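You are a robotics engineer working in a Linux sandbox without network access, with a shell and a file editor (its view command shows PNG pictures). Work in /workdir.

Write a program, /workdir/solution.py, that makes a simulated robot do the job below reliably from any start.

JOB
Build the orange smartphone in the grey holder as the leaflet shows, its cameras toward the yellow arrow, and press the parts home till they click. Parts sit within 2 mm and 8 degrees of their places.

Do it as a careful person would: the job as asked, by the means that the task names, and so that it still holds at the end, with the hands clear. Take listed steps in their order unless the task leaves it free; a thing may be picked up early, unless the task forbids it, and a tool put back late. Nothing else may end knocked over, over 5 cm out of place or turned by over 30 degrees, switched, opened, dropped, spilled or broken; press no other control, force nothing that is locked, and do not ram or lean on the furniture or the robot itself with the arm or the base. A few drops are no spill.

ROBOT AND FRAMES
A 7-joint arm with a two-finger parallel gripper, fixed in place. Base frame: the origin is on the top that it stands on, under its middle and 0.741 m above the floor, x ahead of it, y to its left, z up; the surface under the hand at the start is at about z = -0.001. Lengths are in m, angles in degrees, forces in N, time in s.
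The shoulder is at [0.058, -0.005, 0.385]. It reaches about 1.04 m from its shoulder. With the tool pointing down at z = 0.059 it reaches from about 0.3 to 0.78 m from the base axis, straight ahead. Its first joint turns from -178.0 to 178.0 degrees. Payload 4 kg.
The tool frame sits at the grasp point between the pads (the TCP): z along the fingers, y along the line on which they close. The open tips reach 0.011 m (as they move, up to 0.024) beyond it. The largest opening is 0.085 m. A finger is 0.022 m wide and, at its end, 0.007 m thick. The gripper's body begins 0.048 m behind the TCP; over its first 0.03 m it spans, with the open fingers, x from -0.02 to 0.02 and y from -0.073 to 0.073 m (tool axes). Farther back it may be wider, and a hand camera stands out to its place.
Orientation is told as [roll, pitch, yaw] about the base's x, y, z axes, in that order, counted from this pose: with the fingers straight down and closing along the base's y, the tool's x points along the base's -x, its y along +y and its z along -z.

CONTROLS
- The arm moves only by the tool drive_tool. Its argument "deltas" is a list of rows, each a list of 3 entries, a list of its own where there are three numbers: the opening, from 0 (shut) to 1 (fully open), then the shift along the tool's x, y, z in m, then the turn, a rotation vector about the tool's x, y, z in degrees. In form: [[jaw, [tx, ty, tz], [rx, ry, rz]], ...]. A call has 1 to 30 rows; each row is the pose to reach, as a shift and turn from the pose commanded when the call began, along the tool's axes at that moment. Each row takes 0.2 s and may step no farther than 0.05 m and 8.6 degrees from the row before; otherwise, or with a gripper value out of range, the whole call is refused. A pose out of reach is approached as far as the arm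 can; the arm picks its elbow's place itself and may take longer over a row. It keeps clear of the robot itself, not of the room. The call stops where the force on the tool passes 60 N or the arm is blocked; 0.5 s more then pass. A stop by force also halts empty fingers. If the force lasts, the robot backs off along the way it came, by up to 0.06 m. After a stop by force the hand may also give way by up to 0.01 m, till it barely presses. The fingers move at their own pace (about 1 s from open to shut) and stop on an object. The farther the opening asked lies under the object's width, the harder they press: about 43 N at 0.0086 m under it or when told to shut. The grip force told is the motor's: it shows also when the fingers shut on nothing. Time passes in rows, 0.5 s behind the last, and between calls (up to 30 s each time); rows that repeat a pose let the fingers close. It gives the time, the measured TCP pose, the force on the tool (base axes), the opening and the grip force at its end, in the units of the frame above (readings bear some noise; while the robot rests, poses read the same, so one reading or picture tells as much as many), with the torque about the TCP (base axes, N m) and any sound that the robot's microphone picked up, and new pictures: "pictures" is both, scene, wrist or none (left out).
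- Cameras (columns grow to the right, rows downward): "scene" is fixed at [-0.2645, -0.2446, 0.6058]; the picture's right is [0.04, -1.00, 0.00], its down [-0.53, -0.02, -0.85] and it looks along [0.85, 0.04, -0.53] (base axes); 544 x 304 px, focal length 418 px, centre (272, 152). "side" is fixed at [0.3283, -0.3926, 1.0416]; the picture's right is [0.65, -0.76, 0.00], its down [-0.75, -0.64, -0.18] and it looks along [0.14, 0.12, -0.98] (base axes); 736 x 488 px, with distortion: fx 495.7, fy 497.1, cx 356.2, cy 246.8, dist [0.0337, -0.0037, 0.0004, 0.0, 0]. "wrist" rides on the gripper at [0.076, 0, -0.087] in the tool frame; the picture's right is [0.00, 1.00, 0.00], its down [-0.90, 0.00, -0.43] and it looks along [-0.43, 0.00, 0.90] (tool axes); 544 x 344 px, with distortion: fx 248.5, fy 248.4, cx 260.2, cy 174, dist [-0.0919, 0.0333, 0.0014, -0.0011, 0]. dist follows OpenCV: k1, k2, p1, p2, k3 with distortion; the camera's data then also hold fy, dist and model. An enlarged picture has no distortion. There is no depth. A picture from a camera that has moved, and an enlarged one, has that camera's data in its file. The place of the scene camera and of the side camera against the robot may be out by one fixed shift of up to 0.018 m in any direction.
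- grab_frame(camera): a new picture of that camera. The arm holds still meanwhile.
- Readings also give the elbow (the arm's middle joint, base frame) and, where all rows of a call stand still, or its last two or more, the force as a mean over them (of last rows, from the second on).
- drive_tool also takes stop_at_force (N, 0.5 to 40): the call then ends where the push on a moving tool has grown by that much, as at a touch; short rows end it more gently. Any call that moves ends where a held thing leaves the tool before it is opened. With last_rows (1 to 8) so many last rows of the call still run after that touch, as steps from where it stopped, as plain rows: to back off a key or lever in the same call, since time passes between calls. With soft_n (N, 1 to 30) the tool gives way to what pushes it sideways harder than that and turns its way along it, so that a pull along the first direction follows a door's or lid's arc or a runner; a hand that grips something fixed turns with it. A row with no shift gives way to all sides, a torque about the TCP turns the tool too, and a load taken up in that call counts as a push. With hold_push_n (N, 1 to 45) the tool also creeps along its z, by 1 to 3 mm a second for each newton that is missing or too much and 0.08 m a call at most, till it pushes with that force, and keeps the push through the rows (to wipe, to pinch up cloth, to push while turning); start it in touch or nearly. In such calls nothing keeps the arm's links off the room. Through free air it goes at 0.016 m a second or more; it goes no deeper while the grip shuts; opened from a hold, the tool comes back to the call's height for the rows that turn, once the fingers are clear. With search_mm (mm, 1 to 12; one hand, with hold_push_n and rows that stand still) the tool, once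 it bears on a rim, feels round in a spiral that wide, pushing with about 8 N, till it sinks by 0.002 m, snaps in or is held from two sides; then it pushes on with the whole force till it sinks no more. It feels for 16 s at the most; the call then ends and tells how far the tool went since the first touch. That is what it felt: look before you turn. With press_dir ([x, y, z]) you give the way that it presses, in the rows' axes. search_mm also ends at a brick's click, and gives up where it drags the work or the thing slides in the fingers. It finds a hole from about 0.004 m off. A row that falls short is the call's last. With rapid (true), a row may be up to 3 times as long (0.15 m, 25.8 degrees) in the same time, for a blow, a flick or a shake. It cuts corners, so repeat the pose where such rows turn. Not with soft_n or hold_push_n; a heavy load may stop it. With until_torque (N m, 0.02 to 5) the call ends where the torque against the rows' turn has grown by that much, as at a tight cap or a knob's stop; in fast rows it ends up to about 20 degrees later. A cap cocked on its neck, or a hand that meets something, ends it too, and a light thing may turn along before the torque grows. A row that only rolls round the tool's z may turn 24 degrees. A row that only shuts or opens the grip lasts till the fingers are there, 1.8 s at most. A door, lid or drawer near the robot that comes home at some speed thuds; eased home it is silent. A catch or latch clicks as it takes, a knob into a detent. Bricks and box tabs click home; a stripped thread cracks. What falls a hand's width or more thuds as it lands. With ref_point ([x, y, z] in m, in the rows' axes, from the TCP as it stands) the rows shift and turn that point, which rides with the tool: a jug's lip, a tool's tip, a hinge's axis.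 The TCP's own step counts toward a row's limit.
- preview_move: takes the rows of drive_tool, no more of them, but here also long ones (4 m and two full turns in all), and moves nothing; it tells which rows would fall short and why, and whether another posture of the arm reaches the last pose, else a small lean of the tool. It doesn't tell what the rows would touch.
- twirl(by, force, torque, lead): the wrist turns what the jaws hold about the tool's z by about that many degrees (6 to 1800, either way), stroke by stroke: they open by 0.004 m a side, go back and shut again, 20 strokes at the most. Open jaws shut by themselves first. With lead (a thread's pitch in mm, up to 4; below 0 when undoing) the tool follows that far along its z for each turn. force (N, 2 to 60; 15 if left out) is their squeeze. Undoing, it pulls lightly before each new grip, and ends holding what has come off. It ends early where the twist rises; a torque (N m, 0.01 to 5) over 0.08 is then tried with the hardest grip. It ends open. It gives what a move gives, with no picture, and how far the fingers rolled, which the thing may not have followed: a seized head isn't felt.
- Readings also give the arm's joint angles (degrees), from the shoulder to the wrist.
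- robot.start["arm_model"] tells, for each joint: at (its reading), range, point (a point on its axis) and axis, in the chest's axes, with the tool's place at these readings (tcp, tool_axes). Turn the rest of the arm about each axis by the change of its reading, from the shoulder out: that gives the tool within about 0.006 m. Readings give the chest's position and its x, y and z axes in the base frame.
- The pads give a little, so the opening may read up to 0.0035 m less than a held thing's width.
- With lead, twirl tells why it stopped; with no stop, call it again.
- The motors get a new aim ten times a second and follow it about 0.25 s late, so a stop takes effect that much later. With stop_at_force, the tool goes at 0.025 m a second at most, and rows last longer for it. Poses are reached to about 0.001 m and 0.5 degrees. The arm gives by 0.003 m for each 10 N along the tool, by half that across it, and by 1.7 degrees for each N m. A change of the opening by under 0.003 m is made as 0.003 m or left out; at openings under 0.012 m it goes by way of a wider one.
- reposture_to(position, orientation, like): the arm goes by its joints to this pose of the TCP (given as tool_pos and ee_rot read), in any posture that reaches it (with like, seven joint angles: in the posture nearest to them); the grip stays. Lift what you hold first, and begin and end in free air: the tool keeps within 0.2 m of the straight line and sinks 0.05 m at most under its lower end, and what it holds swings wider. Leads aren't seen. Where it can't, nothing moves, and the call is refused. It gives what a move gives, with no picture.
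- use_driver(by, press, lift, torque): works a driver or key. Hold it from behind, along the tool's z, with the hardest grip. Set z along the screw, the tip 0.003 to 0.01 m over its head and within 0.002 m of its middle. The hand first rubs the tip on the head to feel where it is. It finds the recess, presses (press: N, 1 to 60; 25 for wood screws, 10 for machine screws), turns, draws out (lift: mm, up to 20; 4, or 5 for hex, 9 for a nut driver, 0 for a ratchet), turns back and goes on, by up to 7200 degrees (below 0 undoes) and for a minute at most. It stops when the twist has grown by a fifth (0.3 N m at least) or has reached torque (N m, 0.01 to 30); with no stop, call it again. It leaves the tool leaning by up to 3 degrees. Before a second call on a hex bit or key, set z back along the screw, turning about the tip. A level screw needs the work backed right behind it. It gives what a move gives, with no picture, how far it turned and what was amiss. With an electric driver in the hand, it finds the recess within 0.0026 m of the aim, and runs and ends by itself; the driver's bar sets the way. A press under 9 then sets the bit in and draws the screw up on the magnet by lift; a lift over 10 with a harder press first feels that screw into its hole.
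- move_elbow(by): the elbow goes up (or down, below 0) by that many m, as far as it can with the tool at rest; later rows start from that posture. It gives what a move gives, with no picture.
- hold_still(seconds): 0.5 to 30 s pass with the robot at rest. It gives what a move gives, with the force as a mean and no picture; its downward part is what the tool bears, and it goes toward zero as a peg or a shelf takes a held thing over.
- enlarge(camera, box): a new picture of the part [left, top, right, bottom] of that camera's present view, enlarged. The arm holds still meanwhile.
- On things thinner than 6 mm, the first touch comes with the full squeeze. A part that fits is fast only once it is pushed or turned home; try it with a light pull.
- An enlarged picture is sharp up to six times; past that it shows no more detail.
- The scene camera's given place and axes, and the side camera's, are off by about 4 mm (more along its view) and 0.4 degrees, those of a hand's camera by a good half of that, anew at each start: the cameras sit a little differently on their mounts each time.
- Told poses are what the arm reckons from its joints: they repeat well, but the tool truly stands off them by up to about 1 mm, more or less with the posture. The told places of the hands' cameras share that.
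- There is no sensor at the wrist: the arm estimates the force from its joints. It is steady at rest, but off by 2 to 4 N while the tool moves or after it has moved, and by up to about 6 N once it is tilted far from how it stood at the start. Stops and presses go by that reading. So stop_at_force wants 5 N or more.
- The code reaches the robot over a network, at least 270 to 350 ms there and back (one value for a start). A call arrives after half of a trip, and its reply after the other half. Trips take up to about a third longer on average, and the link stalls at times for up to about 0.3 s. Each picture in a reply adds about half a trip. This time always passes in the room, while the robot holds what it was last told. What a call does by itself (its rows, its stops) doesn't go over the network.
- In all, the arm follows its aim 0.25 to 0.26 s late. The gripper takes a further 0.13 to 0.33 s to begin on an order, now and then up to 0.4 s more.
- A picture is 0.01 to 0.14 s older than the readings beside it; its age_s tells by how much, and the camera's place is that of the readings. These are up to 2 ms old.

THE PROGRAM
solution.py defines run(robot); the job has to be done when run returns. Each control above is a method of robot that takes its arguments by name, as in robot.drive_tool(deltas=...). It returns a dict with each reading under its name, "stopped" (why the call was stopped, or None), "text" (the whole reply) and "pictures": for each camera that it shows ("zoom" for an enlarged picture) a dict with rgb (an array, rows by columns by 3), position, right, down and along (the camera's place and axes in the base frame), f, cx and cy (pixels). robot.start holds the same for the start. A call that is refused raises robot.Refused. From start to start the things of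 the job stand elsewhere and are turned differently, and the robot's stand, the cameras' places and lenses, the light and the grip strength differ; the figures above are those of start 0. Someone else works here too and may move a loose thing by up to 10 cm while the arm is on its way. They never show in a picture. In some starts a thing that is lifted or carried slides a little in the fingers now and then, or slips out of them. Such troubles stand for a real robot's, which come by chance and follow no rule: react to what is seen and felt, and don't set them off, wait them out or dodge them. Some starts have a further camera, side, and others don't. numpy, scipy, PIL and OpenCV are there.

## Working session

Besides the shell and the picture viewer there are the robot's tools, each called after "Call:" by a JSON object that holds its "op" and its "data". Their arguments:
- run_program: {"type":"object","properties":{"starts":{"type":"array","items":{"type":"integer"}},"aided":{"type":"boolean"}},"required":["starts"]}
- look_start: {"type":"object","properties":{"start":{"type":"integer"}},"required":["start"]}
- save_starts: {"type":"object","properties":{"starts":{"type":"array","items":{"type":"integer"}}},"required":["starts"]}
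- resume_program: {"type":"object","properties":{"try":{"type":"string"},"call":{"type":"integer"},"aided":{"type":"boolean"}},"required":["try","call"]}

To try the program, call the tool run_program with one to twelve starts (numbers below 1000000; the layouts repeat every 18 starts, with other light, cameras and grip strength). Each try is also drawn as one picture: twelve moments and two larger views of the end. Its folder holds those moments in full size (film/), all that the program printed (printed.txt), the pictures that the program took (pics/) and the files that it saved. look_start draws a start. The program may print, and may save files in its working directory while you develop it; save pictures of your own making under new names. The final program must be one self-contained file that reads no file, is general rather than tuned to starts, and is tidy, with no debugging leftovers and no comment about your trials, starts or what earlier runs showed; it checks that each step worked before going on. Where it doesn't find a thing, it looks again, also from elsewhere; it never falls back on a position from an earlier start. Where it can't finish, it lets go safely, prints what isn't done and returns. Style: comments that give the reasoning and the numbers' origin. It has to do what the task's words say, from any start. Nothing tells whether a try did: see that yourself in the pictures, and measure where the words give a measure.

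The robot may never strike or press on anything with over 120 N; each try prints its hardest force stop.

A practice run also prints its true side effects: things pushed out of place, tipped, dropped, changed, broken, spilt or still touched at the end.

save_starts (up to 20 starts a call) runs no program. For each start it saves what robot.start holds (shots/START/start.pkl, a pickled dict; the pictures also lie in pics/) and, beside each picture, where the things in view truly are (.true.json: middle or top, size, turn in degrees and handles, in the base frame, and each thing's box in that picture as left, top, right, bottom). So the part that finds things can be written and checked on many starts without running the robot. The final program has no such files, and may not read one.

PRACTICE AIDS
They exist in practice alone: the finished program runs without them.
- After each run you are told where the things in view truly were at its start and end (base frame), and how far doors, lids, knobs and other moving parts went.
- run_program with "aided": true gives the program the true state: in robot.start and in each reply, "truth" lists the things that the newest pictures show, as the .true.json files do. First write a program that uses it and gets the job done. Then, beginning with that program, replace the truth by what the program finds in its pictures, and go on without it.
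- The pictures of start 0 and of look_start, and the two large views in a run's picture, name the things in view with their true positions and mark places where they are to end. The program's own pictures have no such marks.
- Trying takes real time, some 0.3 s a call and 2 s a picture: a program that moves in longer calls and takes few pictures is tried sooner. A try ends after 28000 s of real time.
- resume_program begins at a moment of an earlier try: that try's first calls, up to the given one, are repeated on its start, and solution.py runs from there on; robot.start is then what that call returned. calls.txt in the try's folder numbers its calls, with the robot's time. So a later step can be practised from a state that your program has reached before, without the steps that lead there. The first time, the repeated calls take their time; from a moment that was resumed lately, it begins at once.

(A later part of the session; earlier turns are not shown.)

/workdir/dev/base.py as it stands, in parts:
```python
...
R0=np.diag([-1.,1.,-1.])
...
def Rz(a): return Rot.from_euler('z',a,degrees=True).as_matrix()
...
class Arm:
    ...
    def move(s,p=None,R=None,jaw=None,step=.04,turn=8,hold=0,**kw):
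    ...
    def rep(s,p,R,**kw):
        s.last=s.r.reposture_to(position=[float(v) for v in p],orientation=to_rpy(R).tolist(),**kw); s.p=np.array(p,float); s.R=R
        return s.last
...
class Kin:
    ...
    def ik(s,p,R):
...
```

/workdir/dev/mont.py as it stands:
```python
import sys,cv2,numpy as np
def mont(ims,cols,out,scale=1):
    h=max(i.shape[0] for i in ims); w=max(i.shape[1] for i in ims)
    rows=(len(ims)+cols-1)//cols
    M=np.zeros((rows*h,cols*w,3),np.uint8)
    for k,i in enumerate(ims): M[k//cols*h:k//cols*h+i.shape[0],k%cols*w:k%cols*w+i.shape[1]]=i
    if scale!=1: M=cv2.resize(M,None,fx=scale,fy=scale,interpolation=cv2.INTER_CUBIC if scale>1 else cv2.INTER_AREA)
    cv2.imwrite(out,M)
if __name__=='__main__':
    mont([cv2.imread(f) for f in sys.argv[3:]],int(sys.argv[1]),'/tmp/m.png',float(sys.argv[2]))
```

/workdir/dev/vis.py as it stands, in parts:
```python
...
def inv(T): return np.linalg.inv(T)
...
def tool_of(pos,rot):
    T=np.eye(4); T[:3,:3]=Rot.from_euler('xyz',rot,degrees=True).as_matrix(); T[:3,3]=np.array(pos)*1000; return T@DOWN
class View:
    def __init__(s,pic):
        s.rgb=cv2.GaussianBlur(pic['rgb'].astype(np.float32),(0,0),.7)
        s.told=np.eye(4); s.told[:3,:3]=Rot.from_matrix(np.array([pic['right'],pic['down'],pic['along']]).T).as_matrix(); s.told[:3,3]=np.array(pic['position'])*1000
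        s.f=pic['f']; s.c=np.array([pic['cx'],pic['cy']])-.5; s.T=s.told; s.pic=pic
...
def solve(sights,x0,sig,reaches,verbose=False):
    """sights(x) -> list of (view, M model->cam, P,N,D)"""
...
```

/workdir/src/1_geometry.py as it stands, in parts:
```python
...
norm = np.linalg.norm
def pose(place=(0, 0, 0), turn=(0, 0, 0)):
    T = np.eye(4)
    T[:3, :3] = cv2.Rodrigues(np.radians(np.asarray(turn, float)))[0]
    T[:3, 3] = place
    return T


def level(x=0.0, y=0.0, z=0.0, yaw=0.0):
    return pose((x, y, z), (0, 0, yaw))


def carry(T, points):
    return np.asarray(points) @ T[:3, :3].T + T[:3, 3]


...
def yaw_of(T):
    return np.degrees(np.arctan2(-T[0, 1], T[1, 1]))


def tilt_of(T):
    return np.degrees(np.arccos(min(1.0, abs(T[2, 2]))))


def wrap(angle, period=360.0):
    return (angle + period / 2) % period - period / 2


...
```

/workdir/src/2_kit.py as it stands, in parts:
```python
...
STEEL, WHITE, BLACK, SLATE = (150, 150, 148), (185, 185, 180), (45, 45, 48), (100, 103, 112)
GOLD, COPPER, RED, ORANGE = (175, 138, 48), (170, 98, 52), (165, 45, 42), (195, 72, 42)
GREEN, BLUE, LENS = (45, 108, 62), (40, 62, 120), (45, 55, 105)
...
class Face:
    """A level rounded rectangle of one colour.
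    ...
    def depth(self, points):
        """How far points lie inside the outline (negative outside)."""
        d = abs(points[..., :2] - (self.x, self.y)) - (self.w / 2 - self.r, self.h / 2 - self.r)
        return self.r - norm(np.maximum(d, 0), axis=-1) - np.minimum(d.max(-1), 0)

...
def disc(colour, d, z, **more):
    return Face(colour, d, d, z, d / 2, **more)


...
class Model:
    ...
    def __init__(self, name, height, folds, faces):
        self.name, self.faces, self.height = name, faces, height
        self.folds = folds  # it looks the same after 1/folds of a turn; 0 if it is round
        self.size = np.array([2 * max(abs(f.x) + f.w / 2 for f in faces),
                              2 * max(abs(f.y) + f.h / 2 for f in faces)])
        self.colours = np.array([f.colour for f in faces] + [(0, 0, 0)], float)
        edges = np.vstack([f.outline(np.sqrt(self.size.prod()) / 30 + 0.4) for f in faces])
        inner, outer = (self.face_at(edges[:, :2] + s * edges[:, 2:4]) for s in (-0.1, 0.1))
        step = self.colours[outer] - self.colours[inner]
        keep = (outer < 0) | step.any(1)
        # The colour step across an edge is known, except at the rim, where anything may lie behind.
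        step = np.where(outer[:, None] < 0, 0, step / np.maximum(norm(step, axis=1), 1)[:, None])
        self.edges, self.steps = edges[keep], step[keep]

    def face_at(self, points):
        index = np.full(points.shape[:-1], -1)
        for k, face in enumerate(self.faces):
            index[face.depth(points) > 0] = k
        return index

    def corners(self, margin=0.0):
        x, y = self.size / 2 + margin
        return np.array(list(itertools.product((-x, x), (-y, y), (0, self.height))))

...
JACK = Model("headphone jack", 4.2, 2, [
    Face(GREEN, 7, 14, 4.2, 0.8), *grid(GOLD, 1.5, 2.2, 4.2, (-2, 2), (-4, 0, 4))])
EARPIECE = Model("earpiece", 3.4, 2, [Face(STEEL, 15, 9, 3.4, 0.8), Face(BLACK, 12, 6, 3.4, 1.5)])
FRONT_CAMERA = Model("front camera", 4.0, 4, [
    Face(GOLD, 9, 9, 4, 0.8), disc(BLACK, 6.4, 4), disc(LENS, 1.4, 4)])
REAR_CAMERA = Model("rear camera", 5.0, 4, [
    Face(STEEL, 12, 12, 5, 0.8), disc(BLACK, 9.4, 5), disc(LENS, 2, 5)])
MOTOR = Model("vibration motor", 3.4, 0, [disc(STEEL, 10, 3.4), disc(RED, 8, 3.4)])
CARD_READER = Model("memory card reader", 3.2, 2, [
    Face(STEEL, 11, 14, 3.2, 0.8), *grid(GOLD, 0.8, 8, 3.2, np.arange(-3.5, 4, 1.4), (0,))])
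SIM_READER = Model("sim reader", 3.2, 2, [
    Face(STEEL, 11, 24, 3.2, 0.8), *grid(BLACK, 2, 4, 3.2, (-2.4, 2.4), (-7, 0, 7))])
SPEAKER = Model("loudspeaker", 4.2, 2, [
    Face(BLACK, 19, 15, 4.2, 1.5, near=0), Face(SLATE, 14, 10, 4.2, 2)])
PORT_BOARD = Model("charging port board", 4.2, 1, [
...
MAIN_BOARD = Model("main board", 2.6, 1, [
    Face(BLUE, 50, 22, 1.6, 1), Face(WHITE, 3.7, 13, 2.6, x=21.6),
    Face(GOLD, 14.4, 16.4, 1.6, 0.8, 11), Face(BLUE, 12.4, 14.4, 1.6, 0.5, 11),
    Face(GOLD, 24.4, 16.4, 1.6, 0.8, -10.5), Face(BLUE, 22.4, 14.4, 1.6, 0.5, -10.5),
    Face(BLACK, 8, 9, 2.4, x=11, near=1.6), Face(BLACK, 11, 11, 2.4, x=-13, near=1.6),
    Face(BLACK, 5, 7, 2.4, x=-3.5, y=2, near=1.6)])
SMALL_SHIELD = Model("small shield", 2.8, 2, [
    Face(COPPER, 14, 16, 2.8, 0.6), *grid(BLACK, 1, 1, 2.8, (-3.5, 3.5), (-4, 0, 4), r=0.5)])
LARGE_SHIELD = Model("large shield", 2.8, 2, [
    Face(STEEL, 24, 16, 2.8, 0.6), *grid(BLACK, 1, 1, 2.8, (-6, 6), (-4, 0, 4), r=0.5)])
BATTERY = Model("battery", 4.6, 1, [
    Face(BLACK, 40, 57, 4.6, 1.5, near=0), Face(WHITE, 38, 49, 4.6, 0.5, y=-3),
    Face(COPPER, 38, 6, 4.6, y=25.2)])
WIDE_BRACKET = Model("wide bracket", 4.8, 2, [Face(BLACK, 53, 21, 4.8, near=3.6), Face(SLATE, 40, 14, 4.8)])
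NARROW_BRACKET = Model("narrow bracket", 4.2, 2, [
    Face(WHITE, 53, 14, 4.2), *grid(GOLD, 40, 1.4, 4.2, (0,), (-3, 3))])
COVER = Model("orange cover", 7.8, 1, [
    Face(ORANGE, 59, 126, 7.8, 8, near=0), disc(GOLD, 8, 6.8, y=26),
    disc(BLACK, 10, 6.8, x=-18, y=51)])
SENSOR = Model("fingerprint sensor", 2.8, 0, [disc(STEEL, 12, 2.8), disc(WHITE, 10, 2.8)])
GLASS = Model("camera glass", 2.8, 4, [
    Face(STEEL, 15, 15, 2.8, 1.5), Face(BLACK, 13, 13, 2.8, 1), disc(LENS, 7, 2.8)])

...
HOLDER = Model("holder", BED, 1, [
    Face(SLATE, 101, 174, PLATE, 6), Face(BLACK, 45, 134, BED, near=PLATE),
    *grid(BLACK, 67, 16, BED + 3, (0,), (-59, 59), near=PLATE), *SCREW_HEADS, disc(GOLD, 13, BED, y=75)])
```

```bash
cd /workdir; cat > /tmp/a.py <<'E'
import sys;sys.path.insert(0,'dev')
from vis import *
import glob
np.set_printoptions(precision=2,suppress=True,linewidth=200)
M=None
def show(T,v):
    global M
    E=inv(T)@v.told
    if M is None: M=E
    print(T[:3,3],v.told[:3,3],inv(E)[:3,3],Rot.from_matrix((inv(M)@E)[:3,:3]).as_rotvec(degrees=True))
L=pickle.load(open('runs/007_start3/log.pkl','rb'))
for z in L[:3]+L[6:11]: show(tool_of(*z['tool']),View(z))
A=[]
for f in glob.glob('shots/*/start.pkl'):
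    d=pickle.load(open(f,'rb')); E=inv(tool_of(d['tool_pos'],d['ee_rot']))@View(d['pictures']['wrist']).told; A.append(np.r_[inv(E)[:3,3],E[:3,3],Rot.from_matrix((inv(M)@E)[:3,:3]).as_rotvec(degrees=True)])
print(np.mean(A,0),np.std(A,0))
E
python3 /tmp/a.py
```

```text
[ 217.1 -223.3   78.6] [ 229.9 -175.4  182.4] [  0.77  29.49 111.19] [ 0. -0. -0.]
[ 217.1 -223.3   78.6] [ 229.9 -175.4  182.4] [  0.79  29.48 111.19] [-0.   -0.01 -0.  ]
[ 217.1 -223.3   78.6] [ 229.9 -175.4  182.4] [  0.78  29.47 111.19] [-0.01 -0.01 -0.01]
[216.8 385.7  61.3] [286.6 411.4 149.4] [  0.5   29.18 111.55] [-0.04 -0.   -0.08]
[216.8 385.8  61.3] [286.3 412.1 149.3] [  0.55  29.21 111.41] [-0.01 -0.02 -0.08]
[216.8 385.8  61.3] [286.3 412.1 149.3] [  0.55  29.22 111.41] [-0.01 -0.02 -0.08]
[216.8 385.8  61.3] [286.3 412.1 149.3] [  0.55  29.21 111.41] [-0.01 -0.02 -0.08]
[216.8 385.8  61.3] [286.3 412.1 149.3] [  0.55  29.21 111.41] [-0.01 -0.02 -0.08]
[  0.45  29.3  111.58  74.47  -0.47 -88.11  -0.02   0.    -0.06] [0.21 0.27 0.13 0.23 0.18 0.17 0.05 0.06 0.06]
```

```bash
cd /workdir
cat > dev/e4.py <<'E'
def run(robot):
    a=Arm(robot); a.k=Kin(robot.start); rng=np.random.default_rng(0)
    R=Rz(180)@R0; p=np.array([.5,0,.08])
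    a.rep(p+[0,0,.1],R,like=a.k.ik(p,R).tolist()); a.move(p,R)
    def raw(ds,**k):
        a.last=robot.drive_tool(deltas=[[1,(R.T@np.array(d)/1000).tolist(),[0,0,0]] for d in ds],**k); return (np.array(a.last['tool_pos'])-p)*1000
    np.set_printoptions(precision=1,suppress=True,linewidth=400)
    for ax in range(3):
        e=np.eye(3)[ax]; o=[np.r_[raw([e*d]),a.last['ee_rot']] for d in [0]+[.2]*16+[-.2]*12]
        print('axis',ax); print(np.round((np.array(o)-o[0]).T*10).astype(int))
    for mode in ('fast','slow','dither','down'):
        E=[]
        for t in range(6):
            g=rng.uniform(-8,8,3); now=(np.array(a.last['tool_pos'])-p)*1000; es=[]
            for it in range(5):
                d=g-now
                if mode=='fast': rows=[d]
                if mode=='slow': rows=[d*k/8 for k in range(1,9)]+[d]*4
                if mode=='dither': rows=[d+1.5*(1-k/20)*np.array([np.cos(k*1.57),np.sin(k*1.57),np.cos(k*1.57+.8)]) for k in range(21)]
                if mode=='down': rows=[d+[0,0,4*(1-k/6)] for k in (0,0,1,2,3,4,5,6,6)]
                now=raw(rows); es.append(now-g)
            E.append(es)
        print(mode); print(np.round(np.linalg.norm(np.array(E)[...,:2],axis=2)*10).astype(int).tolist(),np.round(np.abs(np.array(E)[...,2]).mean(0)*10))
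    print('\n'*3000)
E
cat dev/base.py dev/e4.py > solution.py
```

```text
(no output)
```

Call:
{"op": "run_program", "data": {"starts": [3], "aided": true}}

```text
start 3: the program ran to its end; ended at 452 s after 209 calls; force stops 0; side effects: none; picture: runs/008_start3/film.png
truly, at the start (base frame, m): small phone frame middle [0.315, 0.206, 0.004], turned -117.0 degrees; phone earpiece middle [0.489, 0.153, 0.004], turned -117.0 degrees; headphone jack middle [0.529, 0.233, 0.005], turned -117.0 degrees; sim reader middle [0.397, 0.248, 0.004], turned -117.0 degrees; memory card reader middle [0.418, 0.289, 0.004], turned -117.0 degrees; phone loudspeaker middle [0.309, -0.073, 0.005], turned -123.0 degrees; rear camera middle [0.469, 0.111, 0.005], turned -117.0 degrees; front camera middle [0.51, 0.194, 0.005], turned -117.0 degrees; small main board middle [0.423, 0.154, 0.004], turned -117.0 degrees; large shield middle [0.454, 0.217, 0.004], turned -117.0 degrees; small shield middle [0.477, 0.262, 0.004], turned -117.0 degrees; charging port board middle [0.32, 0.329, 0.005], turned -117.0 degrees; small phone battery middle [0.242, -0.038, 0.005], turned -123.0 degrees; wide board bracket middle [0.491, -0.055, -0.006], turned -138.0 degrees; narrow antenna bracket middle [0.422, -0.174, 0.002], turned -123.0 degrees; orange phone cover middle [0.222, -0.208, -0.005], turned 74.0 degrees
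truly, at the end (base frame, m): small phone frame middle [0.315, 0.206, 0.004], turned -117.0 degrees; phone earpiece middle [0.489, 0.153, 0.004], turned -117.0 degrees; headphone jack middle [0.529, 0.233, 0.005], turned -117.0 degrees; sim reader middle [0.397, 0.248, 0.004], turned -117.0 degrees; memory card reader middle [0.418, 0.289, 0.004], turned -117.0 degrees; vibration motor middle [0.348, 0.272, 0.004], turned -117.0 degrees; phone loudspeaker middle [0.309, -0.073, 0.005], turned -123.0 degrees; rear camera middle [0.469, 0.111, 0.005], turned -117.0 degrees; front camera middle [0.51, 0.194, 0.005], turned -117.0 degrees; small main board middle [0.423, 0.154, 0.004], turned -117.0 degrees; large shield middle [0.454, 0.217, 0.004], turned -117.0 degrees; small shield middle [0.477, 0.262, 0.004], turned -117.0 degrees; charging port board middle [0.32, 0.329, 0.005], turned -117.0 degrees; small phone battery middle [0.242, -0.038, 0.005], turned -123.0 degrees; wide board bracket middle [0.491, -0.055, -0.006], turned -138.0 degrees; narrow antenna bracket middle [0.422, -0.174, 0.002], turned -123.0 degrees
```

```bash
cd /workdir; grep . runs/$(ls runs | tail -1)/printed.txt | tr -s ' '
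```

```text
axis 0
[[ 0 -1 -1 4 5 5 5 14 14 14 17 16 27 27 28 28 28 28 28 28 28 28 18 18 18 18 18 5 4]
 [ 0 0 0 3 2 2 2 -4 -4 -4 6 6 4 5 5 5 5 5 5 5 5 5 8 7 7 7 7 1 1]
 [ 0 -1 -1 -3 0 -1 -1 -2 -2 -2 -1 -2 -1 -2 -2 -2 -2 -2 -2 -2 -2 -2 -2 -1 -1 -1 -1 -2 -3]
 [ 0 0 0 0 0 0 0 0 0 0 0 0 0 0 0 0 0 0 0 0 0 0 0 0 0 0 0 0 0]
 [ 0 0 0 -1 0 0 0 -1 0 0 0 -1 -1 -1 0 0 0 0 0 0 -1 0 0 0 0 0 0 0 0]
 [ 0 0 0 0 0 0 0 0 0 0 0 0 0 0 0 0 0 0 0 0 0 0 0 0 0 0 0 0 0]]
axis 1
[[ 0 0 3 2 2 2 2 2 7 7 7 7 7 -1 0 -1 0 -1 -1 -1 0 0 0 5 3 2 0 0 0]
 [ 0 0 11 11 11 11 11 11 18 18 18 18 18 33 33 33 33 33 33 33 33 22 23 20 22 22 9 10 10]
 [ 0 0 3 2 2 2 2 2 -2 -2 -2 -2 -2 0 1 0 0 0 0 0 0 -2 -1 -1 0 0 0 1 0]
 [ 0 0 0 0 0 0 0 0 0 0 0 0 0 0 0 0 0 0 0 0 0 0 0 0 0 0 0 0 0]
 [ 0 0 0 0 0 0 0 0 0 0 0 0 0 0 0 0 0 0 0 0 0 0 0 -1 0 0 0 0 0]
 [ 0 0 0 0 0 0 0 0 0 0 0 0 0 0 0 0 0 0 0 0 0 0 0 0 0 0 0 0 0]]
axis 2
[[ 0 0 0 0 0 0 0 0 -1 -1 -1 -1 -1 1 0 0 0 0 0 0 0 0 -1 -1 -1 -1 -1 -1 -1]
 [ 0 0 0 2 2 2 2 2 2 2 2 2 2 3 3 3 3 3 3 3 3 3 2 2 2 2 2 2 2]
 [ 0 1 1 10 9 9 9 9 21 19 20 20 20 29 27 28 27 27 27 27 28 27 17 19 18 18 18 7 9]
 [ 0 0 0 0 0 0 0 0 0 0 0 0 0 0 0 0 0 0 0 0 0 0 0 0 0 0 0 0 0]
 [ 0 0 0 0 0 0 0 0 0 -1 0 0 0 0 -1 0 0 0 0 0 0 0 -1 0 0 0 0 -1 0]
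 [ 0 0 0 0 0 0 0 0 0 0 0 0 0 0 0 0 0 0 0 0 0 0 0 0 0 0 0 0 0]]
fast
[[1, 11, 5, 5, 6], [4, 3, 8, 9, 7], [5, 9, 8, 7, 7], [4, 4, 2, 4, 3], [12, 7, 4, 0, 0], [9, 7, 3, 7, 6]] [3. 4. 4. 3. 4.]
slow
[[6, 2, 2, 1, 2], [4, 4, 7, 4, 3], [11, 6, 5, 10, 4], [8, 2, 2, 2, 2], [0, 0, 1, 2, 9], [6, 6, 5, 5, 8]] [4. 3. 4. 5. 4.]
dither
[[8, 10, 10, 7, 3], [7, 9, 4, 5, 8], [9, 4, 5, 5, 3], [11, 11, 9, 7, 4], [2, 2, 0, 1, 6], [2, 1, 1, 5, 10]] [4. 3. 2. 3. 2.]
down
[[5, 10, 8, 3, 3], [3, 2, 2, 4, 1], [2, 1, 3, 6, 6], [5, 3, 3, 11, 9], [5, 6, 3, 1, 1], [4, 4, 5, 3, 5]] [3. 4. 3. 4. 4.]
```

```bash
cd /workdir
python3 - <<'E'
s=open('/workdir/src/2_kit.py').read()
for a,b in (("Face(GREEN, 7, 14, 4.2, 0.8)","Face(GREEN, 7, 14, 4.0, 0.8)"),("Face(STEEL, 15, 9, 3.4, 0.8)","Face(STEEL, 15, 9, 3.1, 0.8)"),("Face(GOLD, 9, 9, 4, 0.8)","Face(GOLD, 9, 9, 3.7, 0.8)"),("Face(STEEL, 12, 12, 5, 0.8)","Face(STEEL, 12, 12, 4.6, 0.8)"),("disc(STEEL, 10, 3.4)","disc(STEEL, 10, 3.1)"),("Face(STEEL, 11, 14, 3.2, 0.8)","Face(STEEL, 11, 14, 2.9, 0.8)"),("Face(STEEL, 11, 24, 3.2, 0.8)","Face(STEEL, 11, 24, 2.9, 0.8)"),("Face(BLACK, 19, 15, 4.2, 1.5, near=0)","Face(BLACK, 19, 15, 3.9, 1.5, near=0.5)"),("Face(COPPER, 14, 16, 2.8, 0.6)","Face(COPPER, 14, 16, 2.5, 0.6)"),("Face(STEEL, 24, 16, 2.8, 0.6)","Face(STEEL, 24, 16, 2.5, 0.6)"),("disc(STEEL, 12, 2.8)","disc(STEEL, 12, 2.5)"),("Face(STEEL, 15, 15, 2.8, 1.5)","Face(STEEL, 15, 15, 2.5, 1.5)"),("Face(WHITE, 53, 14, 4.2)","Face(WHITE, 52.6, 14, 4.0)"),("Face(BLACK, 53, 21, 4.8, near=3.6)","Face(BLACK, 53.2, 21, 4.6, near=3.8)"),
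("""Face(BLACK, 40, 57, 4.6, 1.5, near=0), Face(WHITE, 38, 49, 4.6, 0.5, y=-3),
    Face(COPPER, 38, 6, 4.6, y=25.2)""","""Face(BLACK, 40, 57, 4.2, 1.5, near=0.5), Face(WHITE, 38, 49, 4.6, 0.5, y=-3),
    Face(COPPER, 38, 5.6, 4.6, y=24.9)"""),
("""Face(BLUE, 50, 22, 1.6, 1), Face(WHITE, 3.7, 13, 2.6, x=21.6),
    Face(GOLD, 14.4, 16.4, 1.6, 0.8, 11), Face(BLUE, 12.4, 14.4, 1.6, 0.5, 11),
    Face(GOLD, 24.4, 16.4, 1.6, 0.8, -10.5), Face(BLUE, 22.4, 14.4, 1.6, 0.5, -10.5),
    Face(BLACK, 8, 9, 2.4, x=11, near=1.6), Face(BLACK, 11, 11, 2.4, x=-13, near=1.6),
    Face(BLACK, 5, 7, 2.4, x=-3.5, y=2, near=1.6)""","""Face(BLUE, 50, 22, 2.6, 1), Face(WHITE, 3.8, 13.2, 2.6, x=21.6),
    Face(GOLD, 14.55, 16.55, 1.6, 0.8, 11, near=2.6), Face(BLUE, 12.5, 14.5, 1.6, 0.5, 11),
    Face(GOLD, 24.55, 16.55, 1.6, 0.8, -10.5, near=2.6), Face(BLUE, 22.5, 14.5, 1.6, 0.5, -10.5),
    Face(BLACK, 8, 9, 1.6, x=11), Face(BLACK, 11, 11, 1.6, x=-13), Face(BLACK, 5, 7, 1.6, x=-3.5, y=2)""")):
    assert a in s,a; s=s.replace(a,b)
open('/workdir/src/2_kit.py','w').write(s)
E
cat > src/3_vision.py <<'E'
# -------------------------------------------------------------------- vision


def told_pose(picture):
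    T = pose(np.array(picture["position"]) * 1000)
    T[:3, :3] = Rotation.from_matrix(np.transpose([picture[k] for k in ("right", "down", "along")])).as_matrix()
    return T


class View:
    """An undistorted picture, its camera's pose, and boxes (pose, low, high) that hide things in it."""

    def __init__(self, picture, T=None, boxes=()):
        rgb, self.f = np.ascontiguousarray(picture["rgb"]), picture["f"]
        self.centre = np.array([picture["cx"], picture["cy"]]) - 0.5
        if picture.get("dist") is not None:
            K = np.array([[self.f, 0, self.centre[0]], [0, self.f, self.centre[1]], [0, 0, 1]])
            lens = K.copy()
            lens[1, 1] = picture.get("fy", self.f)
            rgb = cv2.undistort(rgb, lens, np.array(picture["dist"], float), None, K)
        self.rgb = cv2.GaussianBlur(rgb.astype(np.float32), (0, 0), 0.7)
        self.shape = np.array(rgb.shape[1::-1])
        self.T = told_pose(picture) if T is None else T
        self.boxes = list(boxes)

    def pixels(self, points):
        q = (points - self.T[:3, 3]) @ self.T[:3, :3]
        return self.centre + self.f * q[..., :2] / np.maximum(q[..., 2:], 1)

    def sample(self, pixels):
        return cv2.remap(self.rgb, np.clip(pixels, -9, 9999).astype(np.float32), None, cv2.INTER_CUBIC,
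                         borderMode=cv2.BORDER_REPLICATE)

    def ground(self, pixel, z):
        """Where a pixel's ray meets the height z."""
        ray = self.T[:3, :3] @ np.append((pixel - self.centre) / self.f, 1)
        return self.T[:3, 3] + ray * (z - self.T[2, 3]) / min(ray[2], -0.2)

    def grain(self, point):
        """The size of a pixel at a point."""
        return max((point - self.T[:3, 3]) @ self.T[:3, 2], 1) / self.f

    def shows(self, points):
        pixels = self.pixels(points)
        seen = ((pixels > 3) & (pixels < self.shape - 4)).all(-1)
        for T, low, high in self.boxes:
            eye = carry(inv(T), self.T[:3, 3])
            ray = carry(inv(T), points) - eye + 1e-9
            a, b = (low - eye) / ray, (high - eye) / ray
            enter, leave = np.minimum(a, b).max(-1), np.maximum(a, b).min(-1)
            seen &= (enter > leave) | (enter > 1) | (leave < 0)
        return seen


def edges_of(model, T, eye):
    """The model's edge points and normals, in its own axes, as they show from `eye`."""
    e = model.edges
    toward = ((carry(inv(T), eye)[:2] - e[:, :2]) * e[:, 2:4]).sum(1) > 0
    return np.c_[e[:, :2], np.where(toward, e[:, 4], e[:, 5])], np.c_[e[:, 2:4], np.zeros(len(e))]


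class Match:
    """The picture's edges within `reach` pixels of where a model at T would have them."""

    def __init__(self, view, model, T, reach):
        points, normals = edges_of(model, T, view.T[:3, 3])
        seen = view.shows(carry(T, points))
        self.count, self.points, self.across = seen.sum(), points[seen], np.zeros((0, 2))
        self.found = self.weight = np.zeros(0)
        if not self.count:
            return
        normals, steps = normals[seen], model.steps[seen]
        at = view.pixels(carry(T, self.points))
        along = view.pixels(carry(T, self.points + 0.1 * np.cross(normals, (0, 0, 1)))) - at
        along /= norm(along, axis=1)[:, None]
        across = along[:, ::-1] * (1, -1)
        outward = view.pixels(carry(T, self.points + 0.1 * normals)) - at
        self.across = across * np.sign((outward * across).sum(1))[:, None]
        s = np.arange(-reach - 1.5, reach + 1.6, 0.5)
        line = at[:, None] + s[:, None] * self.across[:, None]
        profile = sum(view.sample(line + k * along[:, None]) for k in (-1.2, 0, 1.2)) / 3
        slope, s = profile[:, 4:] - profile[:, :-4], s[3:-3]
        known = steps.any(1)
        power = np.where(known[:, None], (slope * steps[:, None]).sum(2), norm(slope, axis=2))
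        before, here, after = power[:, :-2], power[:, 1:-1], power[:, 2:]
        peaks = np.where((here >= before) & (here >= after) & (here > 6), here, 0)  # grain stays under 6
        best = np.arange(self.count), np.argmax(np.sqrt(peaks) * np.exp(-0.5 * (s / reach) ** 2), 1)
        a, b, c = before[best], here[best], after[best]
        offset = s[best[1]] + np.clip(0.25 * (a - c) / np.minimum(a - 2 * b + c, -1e-6), -0.25, 0.25)
        self.found = (at * self.across).sum(1) + offset
        # Rims are bevelled and catch the light, so printed edges count for more.
        self.weight = (peaks[best] > 0) * np.where(known, 1.0, 0.25)

    def misses(self, view, T):
        return (view.pixels(carry(T, self.points)) * self.across).sum(1) - self.found


def adjust(sights, spread, reaches):
    """Robust least squares on edges.

    sights(x) lists (view, model, pose) for the unknowns x, which lie within about `spread`
    of zero. Returns x and, for each sight, the share of its visible edges that agree.
    """
    x, stiffness = np.zeros(len(spread)), 1 / np.square(spread)
    for reach in reaches:
        matches = [Match(*sight, reach) for sight in sights(x)]

        def misses(values):
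            return np.concatenate([m.misses(view, T) for m, (view, _, T) in zip(matches, sights(values))])

        r, weight = misses(x), np.concatenate([m.weight for m in matches])
        J = np.stack([(misses(x + e) - r) * 1e3 for e in 1e-3 * np.eye(len(x))], 1)
        d = np.zeros(len(x))
        for k in range(6):
            w = weight / (1 + ((r + J @ d) / max(0.7, reach / (1 + k))) ** 2) ** 2 / 0.4 ** 2
            d = -np.linalg.solve((J.T * w) @ J + np.diag(stiffness), (J.T * w) @ r + stiffness * x)
        x += d
    shares = []
    for m, (view, _, T) in zip(matches, sights(x)):
        slack = 1 + np.where(m.weight < 1, 0.2, 0.03) / view.grain(T[:3, 3])
        shares.append(((m.weight > 0) & (abs(m.misses(view, T)) < slack)).sum() / max(m.count, 10))
    return x, shares


def fit(model, views, T, spread, off=0.8):
    """Refines a pose that is right to about `off` mm; returns it and the least share of agreeing edges."""
    def sights(x):
        moved = T @ pose(x[:3], x[3:6])
        # Each further picture's told place is good to 0.15 mm against the first one's.
        shifts = np.vstack([np.zeros(3), x[6:].reshape(-1, 3)])
        return [(view, model, pose(shift) @ moved) for view, shift in zip(views, shifts)]

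    reach = np.clip(off / min(view.grain(T[:3, 3]) for view in views), 3, 24)
    x, shares = adjust(sights, [*spread] + [0.15] * (3 * len(views) - 3), np.geomspace(reach, 2, 4))
    return T @ pose(x[:3], x[3:6]), min(shares)


def hue(rgb):
    """Colour without brightness, and brightness, both on a log scale."""
    logs = np.log(np.maximum(rgb, 0) + 15)
    return logs - logs.mean(-1, keepdims=True), logs.mean(-1)


def likeness(view, model, T):
    """How well the colours inside the outline agree with the model's, from 0 to 1."""
    points, index = model.patches
    points = carry(T, points)
    seen = view.shows(points)
    if seen.mean() < 0.25:
        return 0.0
    index = index[seen]
    (tint, light), (tint0, light0) = hue(view.sample(view.pixels(points[seen])[None])[0]), hue(model.colours[index])
    weight = 1 / np.sqrt(np.bincount(index)[index])
    gain = np.clip(np.average(light - light0, weights=weight), -0.7, 0.6)  # from deep shade to glare
    miss = (norm(tint - tint0, axis=1) / (0.25 + 0.3 * norm(tint0, axis=1))) ** 4 + ((light - light0 - gain) / 0.55) ** 4
    return np.average(1 / (1 + miss), weights=weight)


@dataclass
class Sighting:
    score: float
    T: np.ndarray


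def edge_directions(view, points, cell):
    """The picture laid onto a grid of points, as the doubled direction of its edges."""
    over = int(np.clip(round(cell / view.grain(points.mean((0, 1)))), 1, 3))
    flat = view.sample(cv2.resize(view.pixels(points), None, fx=over, fy=over))
    flat = cv2.resize(flat, points.shape[1::-1], interpolation=cv2.INTER_AREA)
    flat = cv2.GaussianBlur(np.log(np.maximum(flat, 0) + 25), (0, 0), 0.6)
    gx, gy = (cv2.Sobel(flat, -1, *order, scale=1 / 8) for order in ((1, 0), (0, 1)))
    xx, yy, xy = (gx * gx).sum(2), (gy * gy).sum(2), (gx * gy).sum(2)
    return (np.dstack([xx - yy, 2 * xy]) * (view.shows(points) / (xx + yy + 0.06 ** 2))[..., None]).astype(np.float32)


def spot(view, model, guess, radius, swing=180.0, spread=(2, 2, 0.5, 0.1, 0.1, 5)):
    """Sightings of a model within `radius` and `swing` of a guess, in the guess's plane, best first.

    Edge directions propose places whatever lies behind; fitted edges and colours then score them.
    """
    eye, top = view.T[:3, 3], np.median(model.edges[:, 5])
    cell = max(np.sqrt(model.size.prod()) / 45, 0.25, 0.8 * view.grain(guess[:3, 3]))
    half = int(norm(model.size) / 2 / cell) + 4
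    n = int(radius / cell) + half
    ticks = np.arange(-n, n + 1) * cell
    points = carry(guess, np.dstack([*np.meshgrid(ticks, ticks), np.full((len(ticks),) * 2, top)]))
    field = edge_directions(view, points, cell)
    swing = min(swing, 180 / model.folds) if model.folds else 0
    proposals = []
    for yaw in np.linspace(-swing, swing, 2 * int(np.radians(swing) * half / 1.5) + 1) if swing > 3 else [0]:
        turn = level(yaw=yaw)
        edge, normal = (carry(turn, v) for v in edges_of(model, guess @ turn, eye))
        ray = carry(inv(guess), eye) - edge
        edge = edge + ray * (top - edge[:, 2:]) / ray[:, 2:]
        column, row = np.clip(np.round(edge[:, :2] / cell).astype(int) + half, 0, 2 * half).T
        pattern = np.zeros((2 * half + 1, 2 * half + 1, 2), np.float32)
        np.add.at(pattern, (row, column), np.c_[normal[:, 0] ** 2 - normal[:, 1] ** 2, 2 * normal[:, 0] * normal[:, 1]])
        score = cv2.matchTemplate(field, pattern / len(edge), cv2.TM_CCORR)
        for r, c in np.argwhere((score > 0.15) & (score == cv2.dilate(score, np.ones((7, 7))))):
            proposals.append((score[r, c], ticks[c + half], ticks[r + half], yaw))
    ranked = []
    for score, x, y, yaw in sorted(proposals, reverse=True)[:120]:
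        T = guess @ level(x, y, 0, yaw)
        ranked.append(Sighting(score * likeness(view, model, T), T))
    sightings, tried = [], []
    for candidate in sorted(ranked, key=lambda s: -s.score):
        outline = carry(candidate.T, model.corners())
        if len(tried) < 3 and candidate.score > 0.08 and all(abs(outline - o).max() > 4 * cell for o in tried):
            tried.append(outline)
            T, share = fit(model, [view], candidate.T, spread, 2 * cell)
            sightings.append(Sighting(share * likeness(view, model, T), T))
    return sorted(sightings, key=lambda s: -s.score)


E
python3 - <<'E'
s=open('/workdir/src/2_kit.py').read()
s=s.replace("""        self.edges, self.steps = edges[keep], step[keep]
""","""        self.edges, self.steps = edges[keep], step[keep]
        # Points away from all edges, with the face that each lies on, for comparing colours.
        points = (np.random.default_rng(0).random((500, 2)) - 0.5) * self.size
        index, clear = self.face_at(points), np.min([abs(f.depth(points)) for f in faces], 0)
        keep = (index >= 0) & (clear > 0.2 + self.size.min() / 100)
        self.patches = np.c_[points, np.array([f.z for f in faces])[index]][keep], index[keep]
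""")
open('/workdir/src/2_kit.py','w').write(s)
E
cat > dev/load.py <<'E'
import glob,sys,types,pickle,json,time
sys.path.insert(0,'/workdir/dev')
from mont import mont
open('/tmp/S.py','w').write(''.join(open(f).read() for f in sorted(glob.glob('/workdir/src/*.py'))))
sys.path.insert(0,'/tmp')
from S import *
np.set_printoptions(precision=2,suppress=True,linewidth=200)
def show(T): return np.r_[T[:3,3],yaw_of(T),tilt_of(T)].round(1)
def truth(i):
    T={}
    for f in glob.glob(f'/workdir/shots/{i}/pics/*.true.json'):
        for t in json.load(open(f))['things']: T[t['name']]=t
    return T
E
cat > /tmp/a.py <<'E'
import sys;sys.path.insert(0,'dev')
from load import *
for i in range(18):
    d=pickle.load(open(f'shots/{i}/start.pkl','rb')); t=time.time(); o=[]
    best={}
    for m in (HOLDER,COVER):
      for c in ('scene','side'):
        v=View(d['pictures'][c])
        s=spot(v,m,level(450,-100,-5),850,spread=(5,5,5,.1,.1,5))
        o.append([round(float(k.score),2) for k in s[:2]])
        if s and (m not in best or s[0].score>best[m].score): best[m]=s[0]
        if s: o[-1].append(int(s[0].T[0,3]))
    H=best[HOLDER].T; C=best[COVER].T; r=lambda T:np.hypot(T[0,3]-60,T[1,3]); az=lambda T:np.degrees(np.arctan2(T[1,3],T[0,3]-60))
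    print(i,show(H)[[0,1,3]],'r%d'%r(H),'cover',show(inv(H)@C)[[0,1,3]],'r%d off%d'%(r(C),wrap(yaw_of(C)+90-az(C),180)),o,'%.0fs'%(time.time()-t))
E
python3 /tmp/a.py | tr -s ' '
```

```text
0 [ 586.2 -201.8 -49.9] r563 cover [330.6 15.5 154.2] r872 off44 [[0.75, 0.75, 592], [0.9, 0.87, 586], [0.86, 0.85, 822], [0.89, 0.89, 810]] 28s
1 [ 519.5 -225.5 -56.2] r511 cover [ 304.9 154.7 -113.2] r853 off-52 [[0.88, 0.88, 519], [0.87, 0.87, 517], [0.91, 0.91, 817], [0.9, 0.9, 820]] 22s
2 [610.5 196. -10.7] r584 cover [363.2 36.7 -84.5] r929 off-15 [[0.76, 0.71, 603], [0.88, 0.84, 610], [0.89, 0.89, 957], [0.91, 0.89, 974]] 24s
3 [ 379. 16.8 -124. ] r319 cover [ 283.4 -8.2 -161.7] r263 off38 [[0.85, 0.85, 379], [0.34, 0.33, 595], [0.85, 0.85, 207], [0.91, 0.91, 213]] 26s
4 [ 342.2 -436.8 -82.8] r520 cover [349.5 98.7 61.4] r880 off-50 [[0.73, 0.73, 348], [0.9, 0.9, 342], [0.8, 0.8, 487], [0.92, 0.92, 483]] 27s
5 [ 362.8 -24.7 -132.8] r303 cover [ 336.8 103.4 -168.9] r373 off34 [[0.86, 0.86, 359], [0.9, 0.9, 362], [0.86, 0.85, 210], [0.73, 0.72, 222]] 27s
6 [ 379.6 33.7 -124.2] r321 cover [ 369.3 28.5 -141.1] r317 off69 [[0.79, 0.79, 372], [0.92, 0.92, 379], [0.75, 0.75, 195], [0.2, 0.2, 719]] 26s
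7 [ 586. -182.5 -44.3] r556 cover [338.8 4.6 139.7] r876 off33 [[0.79, 0.79, 587], [0.92, 0.92, 585], [0.9, 0.9, 831], [0.57, 0.57, 827]] 24s
8 [583.3 286.8 3. ] r596 cover [354.8 88.1 112.7] r957 off1 [[0.85, 0.85, 582], [0.94, 0.94, 583], [0.73, 0.59, 927], [0.88, 0.72, 933]] 26s
9 [ 391.5 -74.1 -136.4] r339 cover [346.6 29.3 171.9] r349 off18 [[0.84, 0.83, 394], [0.92, 0.92, 391], [0.76, 0.76, 155], [0.91, 0.91, 160]] 28s
10 [ 379.2 -90.6 -136.1] r331 cover [342.3 44.3 79.1] r374 off-73 [[0.75, 0.75, 380], [0.89, 0.89, 379], [0.86, 0.73, 163], [0.6, 0.58, 167]] 28s
11 [ 288.4 -473.6 -90. ] r525 cover [326.2 158.6 80.5] r888 off-35 [[0.84, 0.84, 284], [0.89, 0.88, 288], [0.9, 0.89, 446], [0.81, 0.81, 447]] 23s
12 [ 324.5 -130.8 -137.2] r295 cover [312.8 54.3 -14.2] r389 off17 [[0.73, 0.73, 324], [0.51, 0.51, 326], [0.63, 0.63, 126], [0.77, 0.77, 131]] 27s
13 [ 370.3 -37.6 -125.6] r312 cover [333.3 32.2 -76.5] r357 off-45 [[0.88, 0.88, 376], [0.91, 0.87, 370], [0.83, 0.83, 202], [0.8, 0.8, 192]] 28s
14 [ 364.8 -30. -133.6] r306 cover [ 341.8 168.6 -110.2] r437 off-89 [[0.74, 0.74, 361], [0.85, 0.85, 364], [0.8, 0.8, 256], [0.84, 0.71, 251]] 25s
15 [ 388.5 80.8 -120.9] r338 cover [341.1 34.3 -12.5] r293 off8 [[0.74, 0.74, 379], [0.9, 0.9, 388], [0.67, 0.67, 231], [0.79, 0.49, 242]] 21s
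16 [597.4 264.2 -2. ] r598 cover [266.5 -7.1 24.4] r840 off-84 [[0.86, 0.81, 592], [0.92, 0.92, 597], [0.91, 0.91, 863], [0.9, 0.8, 886]] 22s
17 [575.2 -2.5 -33.2] r515 cover [ 307.2 57.8 -130.3] r813 off-64 [[0.77, 0.77, 581], [0.91, 0.91, 575], [0.91, 0.72, 866], [0.91, 0.91, 863]] 22s
```

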